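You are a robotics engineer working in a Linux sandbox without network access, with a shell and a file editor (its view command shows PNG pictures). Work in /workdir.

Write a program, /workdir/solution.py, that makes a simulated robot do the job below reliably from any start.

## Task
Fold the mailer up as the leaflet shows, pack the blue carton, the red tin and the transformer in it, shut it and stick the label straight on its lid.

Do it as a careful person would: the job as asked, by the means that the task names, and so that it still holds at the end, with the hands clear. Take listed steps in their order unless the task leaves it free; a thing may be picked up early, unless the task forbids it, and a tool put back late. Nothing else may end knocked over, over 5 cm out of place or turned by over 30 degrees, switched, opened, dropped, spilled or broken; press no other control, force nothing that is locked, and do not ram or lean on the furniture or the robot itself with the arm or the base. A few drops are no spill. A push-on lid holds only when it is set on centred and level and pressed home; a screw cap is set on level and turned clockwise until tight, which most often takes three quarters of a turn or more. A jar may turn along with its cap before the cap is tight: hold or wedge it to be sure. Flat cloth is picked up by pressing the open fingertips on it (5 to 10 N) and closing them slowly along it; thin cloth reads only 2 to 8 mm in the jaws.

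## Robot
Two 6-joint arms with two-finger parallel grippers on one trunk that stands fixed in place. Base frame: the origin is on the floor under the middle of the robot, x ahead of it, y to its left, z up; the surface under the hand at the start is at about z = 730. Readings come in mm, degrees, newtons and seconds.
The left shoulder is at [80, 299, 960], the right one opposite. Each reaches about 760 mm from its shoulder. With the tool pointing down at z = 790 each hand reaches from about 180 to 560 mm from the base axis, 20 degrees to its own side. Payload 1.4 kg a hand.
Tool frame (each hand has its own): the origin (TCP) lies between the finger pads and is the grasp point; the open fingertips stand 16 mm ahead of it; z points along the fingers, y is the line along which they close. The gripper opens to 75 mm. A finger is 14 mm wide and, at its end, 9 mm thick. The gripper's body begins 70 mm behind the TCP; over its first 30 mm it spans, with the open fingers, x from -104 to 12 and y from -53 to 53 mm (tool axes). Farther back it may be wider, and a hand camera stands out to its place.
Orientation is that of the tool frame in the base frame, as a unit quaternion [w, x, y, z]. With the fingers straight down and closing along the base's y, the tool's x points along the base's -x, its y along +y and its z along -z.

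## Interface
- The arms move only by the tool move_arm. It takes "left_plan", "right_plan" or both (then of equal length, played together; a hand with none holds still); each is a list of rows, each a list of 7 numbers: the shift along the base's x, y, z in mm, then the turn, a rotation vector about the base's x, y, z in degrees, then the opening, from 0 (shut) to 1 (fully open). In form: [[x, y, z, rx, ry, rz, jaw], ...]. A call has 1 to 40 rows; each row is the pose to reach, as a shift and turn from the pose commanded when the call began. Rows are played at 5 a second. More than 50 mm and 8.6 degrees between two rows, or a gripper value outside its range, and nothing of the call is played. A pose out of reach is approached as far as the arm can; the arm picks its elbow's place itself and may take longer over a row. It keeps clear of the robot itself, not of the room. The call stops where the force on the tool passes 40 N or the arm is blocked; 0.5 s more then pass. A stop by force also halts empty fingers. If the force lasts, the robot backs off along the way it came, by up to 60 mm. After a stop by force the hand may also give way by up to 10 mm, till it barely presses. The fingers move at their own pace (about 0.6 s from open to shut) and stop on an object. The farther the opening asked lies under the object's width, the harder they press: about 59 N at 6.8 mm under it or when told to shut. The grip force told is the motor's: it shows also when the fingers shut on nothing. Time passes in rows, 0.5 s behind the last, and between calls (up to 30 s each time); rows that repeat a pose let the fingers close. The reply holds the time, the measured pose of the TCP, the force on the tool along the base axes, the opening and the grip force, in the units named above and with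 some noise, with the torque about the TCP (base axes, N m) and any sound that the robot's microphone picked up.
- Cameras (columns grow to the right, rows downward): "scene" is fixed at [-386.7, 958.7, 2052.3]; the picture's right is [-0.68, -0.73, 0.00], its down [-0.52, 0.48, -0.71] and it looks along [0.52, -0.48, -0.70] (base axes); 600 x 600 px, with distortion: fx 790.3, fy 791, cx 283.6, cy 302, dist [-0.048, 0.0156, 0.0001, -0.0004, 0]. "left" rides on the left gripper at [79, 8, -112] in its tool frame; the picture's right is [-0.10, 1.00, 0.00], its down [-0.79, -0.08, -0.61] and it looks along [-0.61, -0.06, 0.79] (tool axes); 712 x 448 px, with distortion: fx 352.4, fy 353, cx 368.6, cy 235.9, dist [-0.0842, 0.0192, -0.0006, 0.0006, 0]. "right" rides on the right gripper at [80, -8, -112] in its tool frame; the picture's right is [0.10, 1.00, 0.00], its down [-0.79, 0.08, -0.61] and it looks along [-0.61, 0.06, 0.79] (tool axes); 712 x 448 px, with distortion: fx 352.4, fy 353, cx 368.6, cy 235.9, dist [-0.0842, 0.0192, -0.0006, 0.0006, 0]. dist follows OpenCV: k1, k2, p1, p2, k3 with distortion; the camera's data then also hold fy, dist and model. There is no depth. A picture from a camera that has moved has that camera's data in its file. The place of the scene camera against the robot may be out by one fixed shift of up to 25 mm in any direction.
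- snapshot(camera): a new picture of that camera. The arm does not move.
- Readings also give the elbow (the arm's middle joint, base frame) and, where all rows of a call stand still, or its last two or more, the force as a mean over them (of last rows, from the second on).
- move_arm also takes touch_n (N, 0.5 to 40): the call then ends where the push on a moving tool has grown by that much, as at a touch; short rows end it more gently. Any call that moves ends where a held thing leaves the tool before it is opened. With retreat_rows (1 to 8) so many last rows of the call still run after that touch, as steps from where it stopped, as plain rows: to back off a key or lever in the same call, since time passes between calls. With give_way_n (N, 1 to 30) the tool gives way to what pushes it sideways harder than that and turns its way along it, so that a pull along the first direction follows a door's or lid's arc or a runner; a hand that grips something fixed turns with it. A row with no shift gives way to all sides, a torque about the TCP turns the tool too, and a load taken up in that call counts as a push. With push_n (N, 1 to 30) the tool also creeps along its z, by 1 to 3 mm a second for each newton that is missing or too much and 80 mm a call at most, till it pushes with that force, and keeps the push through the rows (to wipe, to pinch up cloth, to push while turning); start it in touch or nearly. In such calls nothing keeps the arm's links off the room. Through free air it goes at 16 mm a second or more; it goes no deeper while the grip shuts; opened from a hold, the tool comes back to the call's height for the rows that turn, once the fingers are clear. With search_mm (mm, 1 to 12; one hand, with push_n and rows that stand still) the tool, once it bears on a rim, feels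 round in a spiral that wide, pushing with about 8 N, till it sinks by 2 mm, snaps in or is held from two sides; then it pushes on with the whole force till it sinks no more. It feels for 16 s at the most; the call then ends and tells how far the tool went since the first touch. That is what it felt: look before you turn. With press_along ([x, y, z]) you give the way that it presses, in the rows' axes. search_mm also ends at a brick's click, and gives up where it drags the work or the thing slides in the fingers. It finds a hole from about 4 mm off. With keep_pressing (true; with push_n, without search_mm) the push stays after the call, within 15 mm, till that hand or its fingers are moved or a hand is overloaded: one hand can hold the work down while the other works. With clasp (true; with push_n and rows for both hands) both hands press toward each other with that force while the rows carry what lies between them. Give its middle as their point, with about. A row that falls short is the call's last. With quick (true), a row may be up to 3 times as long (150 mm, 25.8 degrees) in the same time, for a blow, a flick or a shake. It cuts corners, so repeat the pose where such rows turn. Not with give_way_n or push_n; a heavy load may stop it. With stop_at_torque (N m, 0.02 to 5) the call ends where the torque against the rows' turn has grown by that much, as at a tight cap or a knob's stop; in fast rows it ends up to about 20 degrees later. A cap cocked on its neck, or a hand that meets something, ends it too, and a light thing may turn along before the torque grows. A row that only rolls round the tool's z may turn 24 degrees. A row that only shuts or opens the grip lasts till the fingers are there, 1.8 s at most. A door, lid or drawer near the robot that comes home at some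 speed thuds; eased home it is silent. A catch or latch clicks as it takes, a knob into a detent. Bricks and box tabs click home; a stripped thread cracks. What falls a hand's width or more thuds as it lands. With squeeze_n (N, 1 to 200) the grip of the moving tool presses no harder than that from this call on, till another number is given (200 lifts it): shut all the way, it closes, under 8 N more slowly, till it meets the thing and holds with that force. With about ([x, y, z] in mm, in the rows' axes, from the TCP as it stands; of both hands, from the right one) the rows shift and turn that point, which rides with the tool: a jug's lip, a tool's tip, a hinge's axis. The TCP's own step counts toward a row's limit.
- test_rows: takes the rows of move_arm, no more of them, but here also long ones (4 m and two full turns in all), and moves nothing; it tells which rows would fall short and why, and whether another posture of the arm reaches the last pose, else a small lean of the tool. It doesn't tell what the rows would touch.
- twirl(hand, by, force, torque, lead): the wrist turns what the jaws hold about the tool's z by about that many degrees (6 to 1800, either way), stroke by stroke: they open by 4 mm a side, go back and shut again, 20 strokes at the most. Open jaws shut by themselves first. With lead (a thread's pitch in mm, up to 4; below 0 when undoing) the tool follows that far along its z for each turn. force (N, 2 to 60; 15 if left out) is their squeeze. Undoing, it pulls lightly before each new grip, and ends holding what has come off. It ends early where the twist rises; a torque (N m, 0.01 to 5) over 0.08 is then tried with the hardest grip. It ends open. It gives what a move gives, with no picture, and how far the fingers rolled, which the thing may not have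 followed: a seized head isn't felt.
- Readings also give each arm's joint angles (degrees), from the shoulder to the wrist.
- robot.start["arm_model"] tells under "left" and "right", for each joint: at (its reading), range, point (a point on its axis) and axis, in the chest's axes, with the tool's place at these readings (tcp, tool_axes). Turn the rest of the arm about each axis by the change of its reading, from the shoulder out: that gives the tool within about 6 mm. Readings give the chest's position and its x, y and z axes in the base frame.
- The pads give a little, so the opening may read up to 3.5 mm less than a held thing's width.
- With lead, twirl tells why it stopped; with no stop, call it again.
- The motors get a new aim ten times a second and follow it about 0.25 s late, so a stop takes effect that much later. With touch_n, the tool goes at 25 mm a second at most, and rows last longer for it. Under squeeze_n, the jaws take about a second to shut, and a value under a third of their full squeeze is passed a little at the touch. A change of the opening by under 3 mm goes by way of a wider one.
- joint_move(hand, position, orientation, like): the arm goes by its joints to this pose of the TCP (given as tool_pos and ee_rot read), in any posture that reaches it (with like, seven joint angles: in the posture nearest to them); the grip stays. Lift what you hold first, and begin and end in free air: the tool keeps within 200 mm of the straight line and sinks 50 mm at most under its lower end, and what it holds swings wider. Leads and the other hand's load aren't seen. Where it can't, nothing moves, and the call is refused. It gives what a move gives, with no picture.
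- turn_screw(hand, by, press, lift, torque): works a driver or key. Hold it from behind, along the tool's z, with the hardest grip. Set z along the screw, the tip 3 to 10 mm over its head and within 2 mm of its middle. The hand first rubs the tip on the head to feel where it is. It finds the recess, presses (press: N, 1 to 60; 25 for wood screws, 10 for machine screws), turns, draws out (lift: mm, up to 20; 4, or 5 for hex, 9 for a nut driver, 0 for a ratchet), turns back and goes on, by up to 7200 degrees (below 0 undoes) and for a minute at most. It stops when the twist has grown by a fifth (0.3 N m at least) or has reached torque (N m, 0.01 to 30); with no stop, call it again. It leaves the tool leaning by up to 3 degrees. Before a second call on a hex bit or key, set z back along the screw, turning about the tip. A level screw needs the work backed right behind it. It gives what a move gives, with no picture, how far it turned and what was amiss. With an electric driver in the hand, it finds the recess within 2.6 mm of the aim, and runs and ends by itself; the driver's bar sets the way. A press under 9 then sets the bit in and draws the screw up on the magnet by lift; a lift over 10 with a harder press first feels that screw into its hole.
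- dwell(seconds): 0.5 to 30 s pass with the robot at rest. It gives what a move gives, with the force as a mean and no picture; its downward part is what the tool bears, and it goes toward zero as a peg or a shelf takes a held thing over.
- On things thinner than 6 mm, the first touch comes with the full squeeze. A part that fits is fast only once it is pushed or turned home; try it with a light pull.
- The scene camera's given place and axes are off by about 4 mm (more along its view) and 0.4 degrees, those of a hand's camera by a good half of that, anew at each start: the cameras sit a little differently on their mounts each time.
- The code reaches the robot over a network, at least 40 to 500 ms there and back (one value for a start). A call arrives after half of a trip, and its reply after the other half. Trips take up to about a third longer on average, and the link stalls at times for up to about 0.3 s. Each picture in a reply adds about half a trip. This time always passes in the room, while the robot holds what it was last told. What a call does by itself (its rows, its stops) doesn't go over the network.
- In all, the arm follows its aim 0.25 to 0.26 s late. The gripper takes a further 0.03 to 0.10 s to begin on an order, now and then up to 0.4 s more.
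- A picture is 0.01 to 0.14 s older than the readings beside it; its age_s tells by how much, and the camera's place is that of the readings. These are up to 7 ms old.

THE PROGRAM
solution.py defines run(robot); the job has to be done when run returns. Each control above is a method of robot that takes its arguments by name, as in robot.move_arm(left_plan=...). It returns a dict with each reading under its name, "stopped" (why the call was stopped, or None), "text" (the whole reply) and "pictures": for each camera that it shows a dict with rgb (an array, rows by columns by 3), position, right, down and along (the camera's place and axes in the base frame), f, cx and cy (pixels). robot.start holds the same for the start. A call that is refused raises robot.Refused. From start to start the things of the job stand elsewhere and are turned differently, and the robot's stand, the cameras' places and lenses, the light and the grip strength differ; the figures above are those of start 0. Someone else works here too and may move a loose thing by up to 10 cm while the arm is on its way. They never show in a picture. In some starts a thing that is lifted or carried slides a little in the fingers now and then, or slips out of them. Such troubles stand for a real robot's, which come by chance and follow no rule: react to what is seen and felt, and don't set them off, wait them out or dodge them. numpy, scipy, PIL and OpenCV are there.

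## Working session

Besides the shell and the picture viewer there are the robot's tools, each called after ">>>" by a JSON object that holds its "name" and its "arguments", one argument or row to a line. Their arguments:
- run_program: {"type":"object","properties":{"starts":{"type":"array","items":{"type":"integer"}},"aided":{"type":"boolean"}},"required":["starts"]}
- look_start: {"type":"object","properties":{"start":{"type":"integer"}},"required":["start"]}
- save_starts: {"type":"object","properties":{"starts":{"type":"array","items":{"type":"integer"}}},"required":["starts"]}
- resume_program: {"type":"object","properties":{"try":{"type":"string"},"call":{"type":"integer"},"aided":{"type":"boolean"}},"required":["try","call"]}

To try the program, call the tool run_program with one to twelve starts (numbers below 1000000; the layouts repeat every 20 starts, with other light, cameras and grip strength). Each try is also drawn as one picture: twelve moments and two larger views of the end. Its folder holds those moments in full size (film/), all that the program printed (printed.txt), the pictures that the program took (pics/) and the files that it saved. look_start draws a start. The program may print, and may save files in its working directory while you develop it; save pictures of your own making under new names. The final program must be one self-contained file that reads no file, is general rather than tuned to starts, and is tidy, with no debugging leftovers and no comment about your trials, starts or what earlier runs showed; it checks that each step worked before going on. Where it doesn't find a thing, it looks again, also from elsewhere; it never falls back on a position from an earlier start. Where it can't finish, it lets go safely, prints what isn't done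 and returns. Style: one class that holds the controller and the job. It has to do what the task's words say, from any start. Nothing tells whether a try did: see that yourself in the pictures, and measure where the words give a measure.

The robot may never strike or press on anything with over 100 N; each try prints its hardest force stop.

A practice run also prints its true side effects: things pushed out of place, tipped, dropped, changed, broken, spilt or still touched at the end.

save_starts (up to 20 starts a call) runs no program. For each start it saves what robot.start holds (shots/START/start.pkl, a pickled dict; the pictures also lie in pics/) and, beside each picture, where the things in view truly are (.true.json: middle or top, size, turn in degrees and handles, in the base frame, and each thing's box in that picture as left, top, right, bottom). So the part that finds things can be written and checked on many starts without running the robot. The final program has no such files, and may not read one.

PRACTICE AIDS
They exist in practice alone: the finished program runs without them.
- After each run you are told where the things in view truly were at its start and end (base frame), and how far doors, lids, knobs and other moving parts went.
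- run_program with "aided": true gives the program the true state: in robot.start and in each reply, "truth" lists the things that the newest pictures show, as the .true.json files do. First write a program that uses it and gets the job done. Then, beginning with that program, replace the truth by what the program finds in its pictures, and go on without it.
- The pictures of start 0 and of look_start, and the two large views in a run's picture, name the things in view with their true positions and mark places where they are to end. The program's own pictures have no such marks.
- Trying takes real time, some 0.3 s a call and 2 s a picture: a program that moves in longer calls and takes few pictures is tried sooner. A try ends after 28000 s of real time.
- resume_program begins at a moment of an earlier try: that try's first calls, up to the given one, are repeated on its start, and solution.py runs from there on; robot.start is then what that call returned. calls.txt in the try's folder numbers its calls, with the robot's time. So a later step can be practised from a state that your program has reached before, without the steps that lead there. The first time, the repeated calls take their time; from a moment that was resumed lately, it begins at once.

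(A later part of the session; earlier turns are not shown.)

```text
truly, at the end (base frame, mm): mailer middle [368.0, 65.0, 742.0], turned -85.0 degrees; label middle [368.0, 49.0, 800.0], turned -85.0 degrees; mailer left wall top middle [360.0, 155.0, 801.0], turned to 89.0 degrees (shut 90.0, open 0.0); mailer left front ear middle [325.0, 152.0, 773.0], turned to 89.5 degrees (shut 90.0, open 0.0); mailer left outer wall middle [360.0, 158.0, 772.0], turned to 89.5 degrees (shut 90.0, open 0.0); mailer left lid wing middle [361.0, 147.0, 777.0], turned to 88.9 degrees (shut 90.0, open 0.0); mailer left inner wall middle [361.0, 151.0, 772.0], turned to 90.3 degrees (shut 90.0, open 0.0); label feeder middle [527.0, -206.0, 778.0], turned -92.0 degrees; mailer right wall top middle [377.0, -25.0, 801.0], turned to 82.6 degrees (shut 90.0, open 0.0); mailer right front ear middle [341.0, -28.0, 773.0], turned to 89.5 degrees (shut 90.0, open 0.0); mailer right outer wall middle [377.0, -28.0, 772.0], turned to 89.6 degrees (shut 90.0, open 0.0); mailer lid middle [369.0, 65.0, 798.0], turned to 91.0 degrees (shut 90.0, open 0.0); mailer right inner wall middle [376.0, -21.0, 773.0], turned to 96.6 degrees (shut 90.0, open 0.0); mailer right lid wing middle [376.0, -16.0, 777.0], turned to 91.5 degrees (shut 90.0, open 0.0); mailer front wall middle [307.0, 60.0, 771.0], turned to 84.3 degrees (shut 90.0, open 0.0); mailer tuck flap middle [312.0, 60.0, 770.0], turned to 88.4 degrees (shut 90.0, open 0.0)
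truly, parts that move: mailer right front ear turns from 90 (shut) to 0 (open) degrees: -0 at the start, -8.4 to 165.1 on the way, 89.5 at the end; mailer right outer wall turns from 90 (shut) to 0 (open) degrees: 0 at the start, 0 to 90.5 on the way, 89.6 at the end; mailer right wall top turns from 90 (shut) to 0 (open) degrees: -0 at the start, -0 to 90.9 on the way, 82.6 at the end; mailer right inner wall turns from 90 (shut) to 0 (open) degrees: -0 at the start, -0 to 111 on the way, 96.6 at the end; mailer front wall turns from 90 (shut) to 0 (open) degrees: 0 at the start, 0 to 140.4 on the way, 84.3 at the end; mailer right back ear turns from 90 (shut) to 0 (open) degrees: 0 at the start, -0.3 to 161.6 on the way, 89.5 at the end; mailer left wall top turns from 90 (shut) to 0 (open) degrees: -0 at the start, -0 to 89.7 on the way, 89 at the end; mailer left inner wall turns from 90 (shut) to 0 (open) degrees: -0 at the start, -0 to 100.8 on the way, 90.3 at the end
The mailer is folded, packed, shut and labelled.

start 78: the program ran to its end; ended at 1021 s after 484 calls; force stops 0; side effects: none; picture: runs/114_start78/film.png
truly, at the start (base frame, mm): mailer middle [425.0, 63.0, 742.0], turned -89.0 degrees; blue carton middle [640.0, 410.0, 752.0], turned 12.0 degrees; mailer inside top [429.0, 63.0, 744.0], turned -89.0 degrees; red tin middle [619.0, 256.0, 751.0], turned 62.0 degrees; transformer middle [696.0, 200.0, 752.0], turned -66.0 degrees; label middle [600.0, -208.0, 816.0], turned -89.0 degrees; cable reeler supply drum middle [170.0, 680.0, 1030.0], turned to 0.0 degrees (shut 0.0, open 360.0); mailer right front ear middle [341.0, -55.0, 742.0], turned to -0.0 degrees (shut 90.0, open 0.0); mailer front wall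 middle [337.0, 61.0, 742.0], turned to 0.0 degrees (shut 90.0, open 0.0); mailer right outer wall middle [428.0, -59.0, 742.0], turned to 0.0 degrees (shut 90.0, open 0.0); mailer right wall top middle [429.0, -92.0, 742.0], turned to -0.0 degrees (shut 90.0, open 0.0); mailer right inner wall middle [429.0, -124.0, 742.0], turned to -0.0 degrees (shut 90.0, open 0.0); mailer right back ear middle [514.0, -51.0, 742.0], turned to 0.0 degrees (shut 90.0, open 0.0); mailer left front ear middle [335.0, 177.0, 742.0], turned to -0.0 degrees (shut 90.0, open 0.0); packing board middle [495.0, 65.0, 735.0], turned -89.0 degrees; mailer back wall middle [513.0, 65.0, 742.0], turned to -0.0 degrees (shut 90.0, open 0.0)
truly, at the end (base frame, mm): mailer middle [433.0, 55.0, 742.0], turned -85.0 degrees; label middle [434.0, 40.0, 800.0], turned -86.0 degrees; mailer left wall top middle [425.0, 145.0, 801.0], turned to 87.7 degrees (shut 90.0, open 0.0); cable reeler supply drum middle [170.0, 680.0, 1030.0], turned to 0.0 degrees (shut 0.0, open 360.0); mailer left front ear middle [389.0, 142.0, 773.0], turned to 89.6 degrees (shut 90.0, open 0.0); mailer left outer wall middle [425.0, 149.0, 772.0], turned to 89.5 degrees (shut 90.0, open 0.0); mailer left lid wing middle [425.0, 137.0, 777.0], turned to 89.0 degrees (shut 90.0, open 0.0); mailer left inner wall middle [425.0, 141.0, 772.0], turned to 91.6 degrees (shut 90.0, open 0.0); mailer right wall top middle [441.0, -34.0, 801.0], turned to 83.8 degrees (shut 90.0, open 0.0); mailer right front ear middle [405.0, -38.0, 773.0], turned to 89.5 degrees (shut 90.0, open 0.0); mailer right outer wall middle [441.0, -38.0, 772.0], turned to 89.5 degrees (shut 90.0, open 0.0); mailer right inner wall middle [440.0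, -31.0, 773.0], turned to 95.5 degrees (shut 90.0, open 0.0); mailer right lid wing middle [440.0, -26.0, 777.0], turned to 90.9 degrees (shut 90.0, open 0.0); mailer front wall middle [371.0, 50.0, 771.0], turned to 84.2 degrees (shut 90.0, open 0.0); mailer lid middle [433.0, 55.0, 798.0], turned to 91.0 degrees (shut 90.0, open 0.0); mailer tuck flap middle [377.0, 50.0, 770.0], turned to 88.4 degrees (shut 90.0, open 0.0)
truly, parts that move: cable reeler supply drum turns from 0 (shut) to 360 (open) degrees: 0 at the start, 0 to 0 on the way, 0 at the end; mailer right front ear turns from 90 (shut) to 0 (open) degrees: -0 at the start, -9.3 to 162.3 on the way, 89.5 at the end; mailer front wall turns from 90 (shut) to 0 (open) degrees: 0 at the start, 0 to 138.9 on the way, 84.2 at the end; mailer right outer wall turns from 90 (shut) to 0 (open) degrees: 0 at the start, 0 to 90.5 on the way, 89.5 at the end; mailer right wall top turns from 90 (shut) to 0 (open) degrees: -0 at the start, -0 to 90.7 on the way, 83.8 at the end; mailer right inner wall turns from 90 (shut) to 0 (open) degrees: -0 at the start, -0 to 112.1 on the way, 95.5 at the end; mailer right back ear turns from 90 (shut) to 0 (open) degrees: 0 at the start, -0.2 to 158.1 on the way, 89.5 at the end; mailer left front ear turns from 90 (shut) to 0 (open) degrees: -0 at the start, -6.2 to 164.1 on the way, 89.6 at the end
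The mailer is folded, packed, shut and labelled.

start 91: the program ran to its end; ended at 1362 s after 548 calls; force stops 0; side effects: none; picture: runs/114_start91/film.png
truly, at the start (base frame, mm): mailer middle [320.0, 52.0, 742.0], turned -90.0 degrees; blue carton middle [589.0, 184.0, 752.0], turned 92.0 degrees; mailer inside top [324.0, 52.0, 744.0], turned -90.0 degrees; red tin middle [608.0, 373.0, 750.0], turned 89.0 degrees; transformer middle [467.0, 248.0, 752.0], turned 26.0 degrees; label middle [489.0, -223.0, 816.0], turned -90.0 degrees; mailer left inner wall middle [319.0, 239.0, 742.0], turned to -0.0 degrees (shut 90.0, open 0.0); mailer left wall top middle [319.0, 207.0, 742.0], turned to -0.0 degrees (shut 90.0, open 0.0); mailer left outer wall middle [319.0, 174.0, 742.0], turned to 0.0 degrees (shut 90.0, open 0.0); mailer left back ear middle [406.0, 168.0, 742.0], turned to 0.0 degrees (shut 90.0, open 0.0); mailer right front ear middle [233.0, -64.0, 742.0], turned to -0.0 degrees (shut 90.0, open 0.0); mailer right outer wall middle [320.0, -71.0, 742.0], turned to 0.0 degrees (shut 90.0, open 0.0); mailer right wall top middle [320.0, -103.0, 742.0], turned to -0.0 degrees (shut 90.0, open 0.0); mailer left front ear middle [233.0, 168.0, 742.0], turned to -0.0 degrees (shut 90.0, open 0.0); mailer front wall middle [232.0, 52.0, 742.0], turned to 0.0 degrees (shut 90.0, open 0.0); mailer right inner wall middle [320.0, -135.0, 742.0], turned to -0.0 degrees (shut 90.0, open 0.0)
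truly, at the end (base frame, mm): mailer middle [354.0, 48.0, 742.0], turned -89.0 degrees; label middle [354.0, 32.0, 800.0], turned -89.0 degrees; mailer left wall top middle [353.0, 138.0, 801.0], turned to 90.0 degrees (shut 90.0, open 0.0); mailer left outer wall middle [353.0, 141.0, 772.0], turned to 89.5 degrees (shut 90.0, open 0.0); mailer left lid wing middle [353.0, 130.0, 777.0], turned to 89.9 degrees (shut 90.0, open 0.0); mailer left inner wall middle [353.0, 134.0, 772.0], turned to 89.2 degrees (shut 90.0, open 0.0); mailer right wall top middle [356.0, -43.0, 800.0], turned to 91.6 degrees (shut 90.0, open 0.0); mailer right front ear middle [322.0, -43.0, 772.0], turned to 89.5 degrees (shut 90.0, open 0.0); label feeder middle [527.0, -223.0, 778.0], turned -90.0 degrees; mailer right outer wall middle [356.0, -46.0, 772.0], turned to 89.5 degrees (shut 90.0, open 0.0); mailer right inner wall middle [356.0, -39.0, 772.0], turned to 87.7 degrees (shut 90.0, open 0.0); mailer right lid wing middle [356.0, -34.0, 777.0], turned to 92.1 degrees (shut 90.0, open 0.0); mailer lid middle [355.0, 48.0, 798.0], turned to 91.0 degrees (shut 90.0, open 0.0); mailer front wall middle [294.0, 46.0, 771.0], turned to 86.3 degrees (shut 90.0, open 0.0); mailer tuck flap middle [298.0, 46.0, 770.0], turned to 88.5 degrees (shut 90.0, open 0.0); mailer back wall middle [413.0, 49.0, 772.0], turned to 91.3 degrees (shut 90.0, open 0.0)
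truly, parts that move: mailer left inner wall turns from 90 (shut) to 0 (open) degrees: -0 at the start, -0 to 105.4 on the way, 89.2 at the end; mailer left wall top turns from 90 (shut) to 0 (open) degrees: -0 at the start, -0 to 98.4 on the way, 90 at the end; mailer left outer wall turns from 90 (shut) to 0 (open) degrees: 0 at the start, -0.9 to 90.6 on the way, 89.5 at the end; mailer left back ear turns from 90 (shut) to 0 (open) degrees: 0 at the start, -2 to 162.4 on the way, 89.5 at the end; mailer right front ear turns from 90 (shut) to 0 (open) degrees: -0 at the start, -17.3 to 166 on the way, 89.5 at the end; mailer right outer wall turns from 90 (shut) to 0 (open) degrees: 0 at the start, 0 to 90.5 on the way, 89.5 at the end; mailer right wall top turns from 90 (shut) to 0 (open) degrees: -0 at the start, -0 to 98.3 on the way, 91.6 at the end; mailer left front ear turns from 90 (shut) to 0 (open) degrees: -0 at the start, -17.3 to 166.1 on the way, 89.5 at the end
The mailer is folded, packed, shut and labelled.

start 96: the program ran to its end; ended at 898 s after 472 calls; force stops 0; side effects: none; picture: runs/114_start96/film.png
truly, at the start (base frame, mm): mailer middle [329.0, 50.0, 742.0], turned -90.0 degrees; blue carton middle [479.0, 251.0, 752.0], turned 97.0 degrees; mailer inside top [333.0, 50.0, 744.0], turned -90.0 degrees; red tin middle [593.0, 385.0, 751.0], turned -98.0 degrees; transformer middle [447.0, 359.0, 752.0], turned -27.0 degrees; label middle [495.0, -226.0, 816.0], turned -90.0 degrees; mailer right front ear middle [241.0, -65.0, 742.0], turned to -0.0 degrees (shut 90.0, open 0.0); mailer right outer wall middle [328.0, -72.0, 742.0], turned to 0.0 degrees (shut 90.0, open 0.0); mailer front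 wall middle [241.0, 51.0, 742.0], turned to 0.0 degrees (shut 90.0, open 0.0); mailer left inner wall middle [330.0, 237.0, 742.0], turned to -0.0 degrees (shut 90.0, open 0.0); mailer right wall top middle [328.0, -105.0, 742.0], turned to -0.0 degrees (shut 90.0, open 0.0); mailer left wall top middle [330.0, 205.0, 742.0], turned to -0.0 degrees (shut 90.0, open 0.0); mailer right inner wall middle [327.0, -136.0, 742.0], turned to -0.0 degrees (shut 90.0, open 0.0); mailer left outer wall middle [329.0, 173.0, 742.0], turned to 0.0 degrees (shut 90.0, open 0.0); mailer right back ear middle [415.0, -66.0, 742.0], turned to 0.0 degrees (shut 90.0, open 0.0); mailer left back ear middle [416.0, 166.0, 742.0], turned to 0.0 degrees (shut 90.0, open 0.0)
truly, at the end (base frame, mm): mailer middle [360.0, 45.0, 742.0], turned -88.0 degrees; label middle [359.0, 29.0, 800.0], turned -89.0 degrees; mailer left wall top middle [357.0, 135.0, 800.0], turned to 91.8 degrees (shut 90.0, open 0.0); mailer left front ear middle [322.0, 133.0, 772.0], turned to 89.5 degrees (shut 90.0, open 0.0); mailer left outer wall middle [357.0, 138.0, 772.0], turned to 89.5 degrees (shut 90.0, open 0.0); mailer right wall top middle [364.0, -45.0, 801.0], turned to 88.6 degrees (shut 90.0, open 0.0); mailer left lid wing middle [357.0, 127.0, 777.0], turned to 88.9 degrees (shut 90.0, open 0.0); mailer left inner wall middle [357.0, 131.0, 772.0], turned to 87.4 degrees (shut 90.0, open 0.0); mailer right front ear middle [328.0, -47.0, 772.0], turned to 89.5 degrees (shut 90.0, open 0.0); mailer right outer wall middle [364.0, -49.0, 772.0], turned to 89.5 degrees (shut 90.0, open 0.0); label feeder middle [533.0, -226.0, 778.0], turned -90.0 degrees; mailer right inner wall middle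 [364.0, -42.0, 772.0], turned to 90.7 degrees (shut 90.0, open 0.0); mailer right lid wing middle [363.0, -37.0, 777.0], turned to 90.0 degrees (shut 90.0, open 0.0); mailer lid middle [361.0, 45.0, 798.0], turned to 91.0 degrees (shut 90.0, open 0.0); mailer front wall middle [299.0, 42.0, 771.0], turned to 85.2 degrees (shut 90.0, open 0.0); mailer tuck flap middle [304.0, 43.0, 770.0], turned to 88.5 degrees (shut 90.0, open 0.0)
truly, parts that move: mailer right front ear turns from 90 (shut) to 0 (open) degrees: -0 at the start, -11.2 to 165.5 on the way, 89.5 at the end; mailer right outer wall turns from 90 (shut) to 0 (open) degrees: 0 at the start, 0 to 90.5 on the way, 89.5 at the end; mailer front wall turns from 90 (shut) to 0 (open) degrees: 0 at the start, 0 to 141.7 on the way, 85.2 at the end; mailer left inner wall turns from 90 (shut) to 0 (open) degrees: -0 at the start, -0 to 110.5 on the way, 87.4 at the end; mailer right wall top turns from 90 (shut) to 0 (open) degrees: -0 at the start, -0 to 92.9 on the way, 88.6 at the end; mailer left wall top turns from 90 (shut) to 0 (open) degrees: -0 at the start, -0 to 94.5 on the way, 91.8 at the end; mailer right inner wall turns from 90 (shut) to 0 (open) degrees: -0 at the start, -0 to 100.8 on the way, 90.7 at the end; mailer left outer wall turns from 90 (shut) to 0 (open) degrees: 0 at the start, -1.1 to 90.5 on the way, 89.5 at the end
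The mailer is folded, packed, shut and labelled.

start 99: the program ran to its end; ended at 928 s after 453 calls; force stops 0; side effects: none; picture: runs/114_start99/film.png
truly, at the start (base frame, mm): mailer middle [372.0, 172.0, 742.0], turned -90.0 degrees; blue carton middle [612.0, 353.0, 752.0], turned -47.0 degrees; mailer inside top [376.0, 172.0, 744.0], turned -90.0 degrees; red tin middle [491.0, 373.0, 751.0], turned 141.0 degrees; transformer middle [393.0, 452.0, 752.0], turned 134.0 degrees; label middle [539.0, -104.0, 816.0], turned -90.0 degrees; mailer right front ear middle [285.0, 56.0, 742.0], turned to -0.0 degrees (shut 90.0, open 0.0); mailer right wall top middle [371.0, 17.0, 742.0], turned to -0.0 degrees (shut 90.0, open 0.0); mailer right inner wall middle [371.0, -15.0, 742.0], turned to -0.0 degrees (shut 90.0, open 0.0); mailer right outer wall middle [371.0, 49.0, 742.0], turned to 0.0 degrees (shut 90.0, open 0.0); mailer left inner wall middle [372.0, 358.0, 742.0], turned to -0.0 degrees (shut 90.0, open 0.0); mailer left front ear middle [285.0, 288.0, 742.0], turned to -0.0 degrees (shut 90.0, open 0.0); mailer left wall top middle [372.0, 326.0, 742.0], turned to -0.0 degrees (shut 90.0, open 0.0); mailer left outer wall middle [372.0, 294.0, 742.0], turned to 0.0 degrees (shut 90.0, open 0.0); mailer front wall middle [284.0, 172.0, 742.0], turned to 0.0 degrees (shut 90.0, open 0.0); mailer right back ear middle [458.0, 55.0, 742.0], turned to 0.0 degrees (shut 90.0, open 0.0)
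truly, at the end (base frame, mm): mailer middle [380.0, 167.0, 742.0], turned -89.0 degrees; label middle [372.0, 145.0, 800.0], turned -88.0 degrees; mailer left wall top middle [379.0, 257.0, 800.0], turned to 93.3 degrees (shut 90.0, open 0.0); mailer left outer wall middle [378.0, 260.0, 772.0], turned to 89.5 degrees (shut 90.0, open 0.0); mailer left lid wing middle [379.0, 249.0, 777.0], turned to 88.9 degrees (shut 90.0, open 0.0); mailer lid middle [380.0, 167.0, 798.0], turned to 91.0 degrees (shut 90.0, open 0.0); mailer front wall middle [319.0, 165.0, 771.0], turned to 85.9 degrees (shut 90.0, open 0.0); mailer tuck flap middle [324.0, 166.0, 770.0], turned to 88.5 degrees (shut 90.0, open 0.0); mailer back wall middle [438.0, 168.0, 772.0], turned to 91.3 degrees (shut 90.0, open 0.0); mailer right wall top middle [382.0, 76.0, 801.0], turned to 84.3 degrees (shut 90.0, open 0.0); packing board middle [442.0, 171.0, 735.0], turned -90.0 degrees; mailer right lid wing middle [381.0, 85.0, 777.0], turned to 91.7 degrees (shut 90.0, open 0.0); mailer right front ear middle [347.0, 76.0, 772.0], turned to 89.5 degrees (shut 90.0, open 0.0); mailer right inner wall middle [382.0, 80.0, 773.0], turned to 95.0 degrees (shut 90.0, open 0.0); mailer right outer wall middle [382.0, 73.0, 772.0], turned to 89.5 degrees (shut 90.0, open 0.0); label feeder middle [577.0, -104.0, 778.0], turned -90.0 degrees
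truly, parts that move: mailer right front ear turns from 90 (shut) to 0 (open) degrees: -0 at the start, -11.3 to 159.4 on the way, 89.5 at the end; mailer right wall top turns from 90 (shut) to 0 (open) degrees: -0 at the start, -0 to 98.6 on the way, 84.3 at the end; mailer right inner wall turns from 90 (shut) to 0 (open) degrees: -0 at the start, -0 to 111.6 on the way, 95 at the end; mailer right outer wall turns from 90 (shut) to 0 (open) degrees: 0 at the start, 0 to 90.5 on the way, 89.5 at the end; mailer left inner wall turns from 90 (shut) to 0 (open) degrees: -0 at the start, -0 to 100.4 on the way, 86 at the end; mailer left front ear turns from 90 (shut) to 0 (open) degrees: -0 at the start, -11.3 to 164.1 on the way, 89.5 at the end; mailer left wall top turns from 90 (shut) to 0 (open) degrees: -0 at the start, -0 to 98.3 on the way, 93.3 at the end; mailer left outer wall turns from 90 (shut) to 0 (open) degrees: 0 at the start, -0.5 to 90.5 on the way, 89.5 at the end
The mailer is folded, packed, shut and labelled.

start 108: the program ran to its end; ended at 907 s after 469 calls; force stops 0; side effects: none; picture: runs/114_start108/film.png
truly, at the start (base frame, mm): mailer middle [324.0, 65.0, 742.0], turned -90.0 degrees; blue carton middle [412.0, 354.0, 752.0], turned 91.0 degrees; mailer inside top [328.0, 65.0, 744.0], turned -90.0 degrees; red tin middle [593.0, 236.0, 751.0], turned 111.0 degrees; transformer middle [483.0, 258.0, 752.0], turned -102.0 degrees; label middle [492.0, -210.0, 816.0], turned -90.0 degrees; mailer left inner wall middle [324.0, 252.0, 742.0], turned to -0.0 degrees (shut 90.0, open 0.0); mailer right front ear middle [237.0, -51.0, 742.0], turned to -0.0 degrees (shut 90.0, open 0.0); mailer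 left wall top middle [324.0, 220.0, 742.0], turned to -0.0 degrees (shut 90.0, open 0.0); mailer right outer wall middle [324.0, -58.0, 742.0], turned to 0.0 degrees (shut 90.0, open 0.0); mailer right wall top middle [324.0, -90.0, 742.0], turned to -0.0 degrees (shut 90.0, open 0.0); mailer left outer wall middle [324.0, 187.0, 742.0], turned to 0.0 degrees (shut 90.0, open 0.0); mailer right inner wall middle [324.0, -122.0, 742.0], turned to -0.0 degrees (shut 90.0, open 0.0); mailer left front ear middle [237.0, 181.0, 742.0], turned to -0.0 degrees (shut 90.0, open 0.0); mailer front wall middle [236.0, 65.0, 742.0], turned to 0.0 degrees (shut 90.0, open 0.0); mailer left back ear middle [411.0, 181.0, 742.0], turned to 0.0 degrees (shut 90.0, open 0.0)
truly, at the end (base frame, mm): mailer middle [366.0, 62.0, 742.0], turned -86.0 degrees; label middle [363.0, 47.0, 800.0], turned -87.0 degrees; mailer left wall top middle [360.0, 153.0, 800.0], turned to 92.3 degrees (shut 90.0, open 0.0); mailer left outer wall middle [360.0, 156.0, 772.0], turned to 89.5 degrees (shut 90.0, open 0.0); mailer left lid wing middle [360.0, 145.0, 777.0], turned to 88.9 degrees (shut 90.0, open 0.0); mailer left inner wall middle [360.0, 149.0, 772.0], turned to 87.0 degrees (shut 90.0, open 0.0); mailer right wall top middle [371.0, -28.0, 801.0], turned to 89.4 degrees (shut 90.0, open 0.0); label feeder middle [530.0, -210.0, 778.0], turned -90.0 degrees; mailer right front ear middle [337.0, -30.0, 772.0], turned to 89.5 degrees (shut 90.0, open 0.0); mailer right outer wall middle [371.0, -31.0, 772.0], turned to 89.5 degrees (shut 90.0, open 0.0); mailer right inner wall middle [371.0, -24.0, 772.0], turned to 89.9 degrees (shut 90.0, open 0.0); mailer right lid wing middle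 [371.0, -19.0, 777.0], turned to 91.5 degrees (shut 90.0, open 0.0); mailer lid middle [366.0, 62.0, 798.0], turned to 91.0 degrees (shut 90.0, open 0.0); mailer front wall middle [305.0, 59.0, 771.0], turned to 86.2 degrees (shut 90.0, open 0.0); mailer tuck flap middle [309.0, 59.0, 770.0], turned to 88.5 degrees (shut 90.0, open 0.0); cable reeler supply drum middle [70.0, 680.0, 1030.0], turned to 0.0 degrees (shut 0.0, open 360.0)
truly, parts that move: mailer left inner wall turns from 90 (shut) to 0 (open) degrees: -0 at the start, -0 to 103.7 on the way, 87 at the end; mailer right front ear turns from 90 (shut) to 0 (open) degrees: -0 at the start, -15 to 164.3 on the way, 89.5 at the end; mailer left wall top turns from 90 (shut) to 0 (open) degrees: -0 at the start, -0 to 98.2 on the way, 92.3 at the end; mailer right outer wall turns from 90 (shut) to 0 (open) degrees: 0 at the start, 0 to 90.5 on the way, 89.5 at the end; mailer right wall top turns from 90 (shut) to 0 (open) degrees: -0 at the start, -0 to 98.7 on the way, 89.4 at the end; mailer left outer wall turns from 90 (shut) to 0 (open) degrees: 0 at the start, -1.3 to 90.5 on the way, 89.5 at the end; mailer right inner wall turns from 90 (shut) to 0 (open) degrees: -0 at the start, -0 to 112.2 on the way, 89.9 at the end; mailer left front ear turns from 90 (shut) to 0 (open) degrees: -0 at the start, -15 to 163.6 on the way, 89.5 at the end
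The mailer is folded, packed, shut and labelled.

start 95: the program ran to its end; ended at 1196 s after 562 calls; force stops 0; side effects: none; picture: runs/114_start95/film.png
truly, at the start (base frame, mm): mailer middle [328.0, 75.0, 742.0], turned -92.0 degrees; blue carton middle [359.0, 373.0, 752.0], turned 130.0 degrees; mailer inside top [332.0, 75.0, 744.0], turned -92.0 degrees; red tin middle [617.0, 345.0, 751.0], turned 80.0 degrees; transformer middle [453.0, 263.0, 752.0], turned -63.0 degrees; label middle [489.0, -205.0, 816.0], turned -92.0 degrees; mailer right front ear middle [238.0, -39.0, 742.0], turned to -0.0 degrees (shut 90.0, open 0.0); mailer right outer wall middle [325.0, -48.0, 742.0], turned to 0.0 degrees (shut 90.0, open 0.0); mailer right wall top middle [324.0, -80.0, 742.0], turned to -0.0 degrees (shut 90.0, open 0.0); mailer right inner wall middle [323.0, -112.0, 742.0], turned to -0.0 degrees (shut 90.0, open 0.0); mailer front wall middle [241.0, 77.0, 742.0], turned to 0.0 degrees (shut 90.0, open 0.0); mailer left inner wall middle [333.0, 261.0, 742.0], turned to -0.0 degrees (shut 90.0, open 0.0); mailer left wall top middle [333.0, 229.0, 742.0], turned to -0.0 degrees (shut 90.0, open 0.0); mailer left outer wall middle [332.0, 197.0, 742.0], turned to 0.0 degrees (shut 90.0, open 0.0); mailer right back ear middle [412.0, -44.0, 742.0], turned to 0.0 degrees (shut 90.0, open 0.0); mailer left front ear middle [245.0, 193.0, 742.0], turned to -0.0 degrees (shut 90.0, open 0.0)
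truly, at the end (base frame, mm): mailer middle [368.0, 63.0, 742.0], turned -87.0 degrees; label middle [370.0, 48.0, 800.0], turned -88.0 degrees; mailer left wall top middle [363.0, 153.0, 800.0], turned to 90.5 degrees (shut 90.0, open 0.0); mailer left outer wall middle [363.0, 156.0, 772.0], turned to 89.5 degrees (shut 90.0, open 0.0); mailer left lid wing middle [363.0, 145.0, 777.0], turned to 89.0 degrees (shut 90.0, open 0.0); mailer left inner wall middle [363.0, 149.0, 772.0], turned to 88.7 degrees (shut 90.0, open 0.0); label feeder middle [527.0, -206.0, 778.0], turned -92.0 degrees; mailer right wall top middle [374.0, -27.0, 801.0], turned to 89.9 degrees (shut 90.0, open 0.0); mailer right front ear middle [339.0, -29.0, 772.0], turned to 89.5 degrees (shut 90.0, open 0.0); mailer right outer wall middle [374.0, -31.0, 772.0], turned to 89.5 degrees (shut 90.0, open 0.0); mailer lid middle [368.0, 63.0, 798.0], turned to 91.0 degrees (shut 90.0, open 0.0); mailer right inner wall middle [373.0, -24.0, 772.0], turned to 89.4 degrees (shut 90.0, open 0.0); mailer right lid wing middle [373.0, -19.0, 777.0], turned to 91.8 degrees (shut 90.0, open 0.0); mailer front wall middle [307.0, 59.0, 771.0], turned to 86.0 degrees (shut 90.0, open 0.0); mailer tuck flap middle [312.0, 59.0, 770.0], turned to 88.5 degrees (shut 90.0, open 0.0); cable reeler supply drum middle [70.0, 680.0, 1030.0], turned to 0.0 degrees (shut 0.0, open 360.0)
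truly, parts that move: mailer right front ear turns from 90 (shut) to 0 (open) degrees: -0 at the start, -14.7 to 163.4 on the way, 89.5 at the end; mailer right outer wall turns from 90 (shut) to 0 (open) degrees: 0 at the start, 0 to 90.5 on the way, 89.5 at the end; mailer right wall top turns from 90 (shut) to 0 (open) degrees: -0 at the start, -0 to 98.1 on the way, 89.9 at the end; mailer right inner wall turns from 90 (shut) to 0 (open) degrees: -0 at the start, -0 to 111.2 on the way, 89.4 at the end; mailer front wall turns from 90 (shut) to 0 (open) degrees: 0 at the start, 0 to 143.3 on the way, 86 at the end; mailer left inner wall turns from 90 (shut) to 0 (open) degrees: -0 at the start, -0 to 103.8 on the way, 88.7 at the end; mailer left wall top turns from 90 (shut) to 0 (open) degrees: -0 at the start, -0 to 97.6 on the way, 90.5 at the end; mailer left outer wall turns from 90 (shut) to 0 (open) degrees: 0 at the start, -1.3 to 90.6 on the way, 89.5 at the end
The mailer is folded, packed, shut and labelled.
```

```bash
cd /workdir && ls runs/114_start64 runs/114_start64/pics | head -80 && cat runs/114_start64/printed.txt && tail -70 runs/114_start64/calls.txt | cut -c1-200
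```

```text
runs/114_start64:
calls.txt
film
film.png
pics
printed.txt
solution.py

runs/114_start64/pics:
000_left.json
000_left.png
000_right.json
000_right.png
000_scene.json
000_scene.png
003_left.json
003_left.png
006_left.json
006_left.png
008_left.json
008_left.png
010_left.json
010_left.png
013_left.json
013_left.png
015_left.json
015_left.png
017_left.json
017_left.png
020_left.json
020_left.png
022_left.json
022_left.png
024_left.json
024_left.png
027_left.json
027_left.png
029_left.json
029_left.png
031_left.json
031_left.png
034_left.json
034_left.png
036_left.json
036_left.png
038_left.json
038_left.png
041_left.json
041_left.png
043_left.json
043_left.png
045_left.json
045_left.png
048_left.json
048_left.png
050_left.json
050_left.png
052_left.json
052_left.png
056_right.json
056_right.png
058_right.json
058_right.png
061_right.json
061_right.png
063_right.json
063_right.png
065_right.json
065_right.png
067_right.json
067_right.png
070_right.json
070_right.png
072_right.json
072_right.png
074_right.json
074_right.png
076_right.json
076_right.png
079_right.json
Stopped: the front and back wall do not stand. Not done: the back wall, the right ears, the right wall, the left wall, packing the goods, the lid's wings, the tuck flap, shutting the lid, the label.
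49 55.3 s dwell
50 55.4 s snapshot
51 60.6 s move_arm
52 60.8 s snapshot
53 62.0 s dwell
54 62.1 s snapshot
55 64.0 s move_arm
56 64.2 s snapshot
57 65.4 s dwell
58 65.5 s snapshot
59 71.7 s move_arm
60 71.8 s snapshot
61 73.0 s dwell
62 73.1 s snapshot
63 75.3 s move_arm
64 75.4 s snapshot
65 76.6 s dwell
66 76.8 s snapshot
67 79.7 s move_arm
68 79.8 s snapshot
69 81.0 s dwell
70 81.1 s snapshot
71 83.7 s move_arm
72 83.8 s snapshot
73 85.0 s dwell
74 85.2 s snapshot
75 88.5 s move_arm
76 88.6 s snapshot
77 89.8 s dwell
78 89.9 s snapshot
79 93.9 s move_arm
80 105.2 s move_arm
81 112.4 s move_arm
82 113.2 s move_arm
83 114.7 s move_arm
84 115.7 s move_arm
85 116.8 s move_arm
86 120.1 s move_arm
87 122.8 s move_arm
88 125.9 s move_arm
89 128.8 s move_arm
90 134.4 s dwell
91 135.6 s move_arm
92 137.7 s move_arm
93 139.1 s move_arm
94 141.4 s move_arm
95 145.4 s move_arm
96 147.4 s move_arm
97 156.1 s dwell
98 159.4 s move_arm
99 161.2 s move_arm
100 170.1 s move_arm
101 171.2 s move_arm
102 173.6 s move_arm
103 179.2 s move_arm
104 181.7 s move_arm
105 184.0 s move_arm
106 192.6 s dwell
107 196.7 s move_arm
108 205.6 s move_arm
109 205.7 s snapshot
110 207.0 s dwell
111 207.1 s snapshot
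112 207.3 s snapshot
113 208.6 s dwell
114 208.7 s snapshot
115 211.5 s move_arm
116 213.2 s move_arm
117 217.2 s move_arm
118 221.3 s move_arm
```

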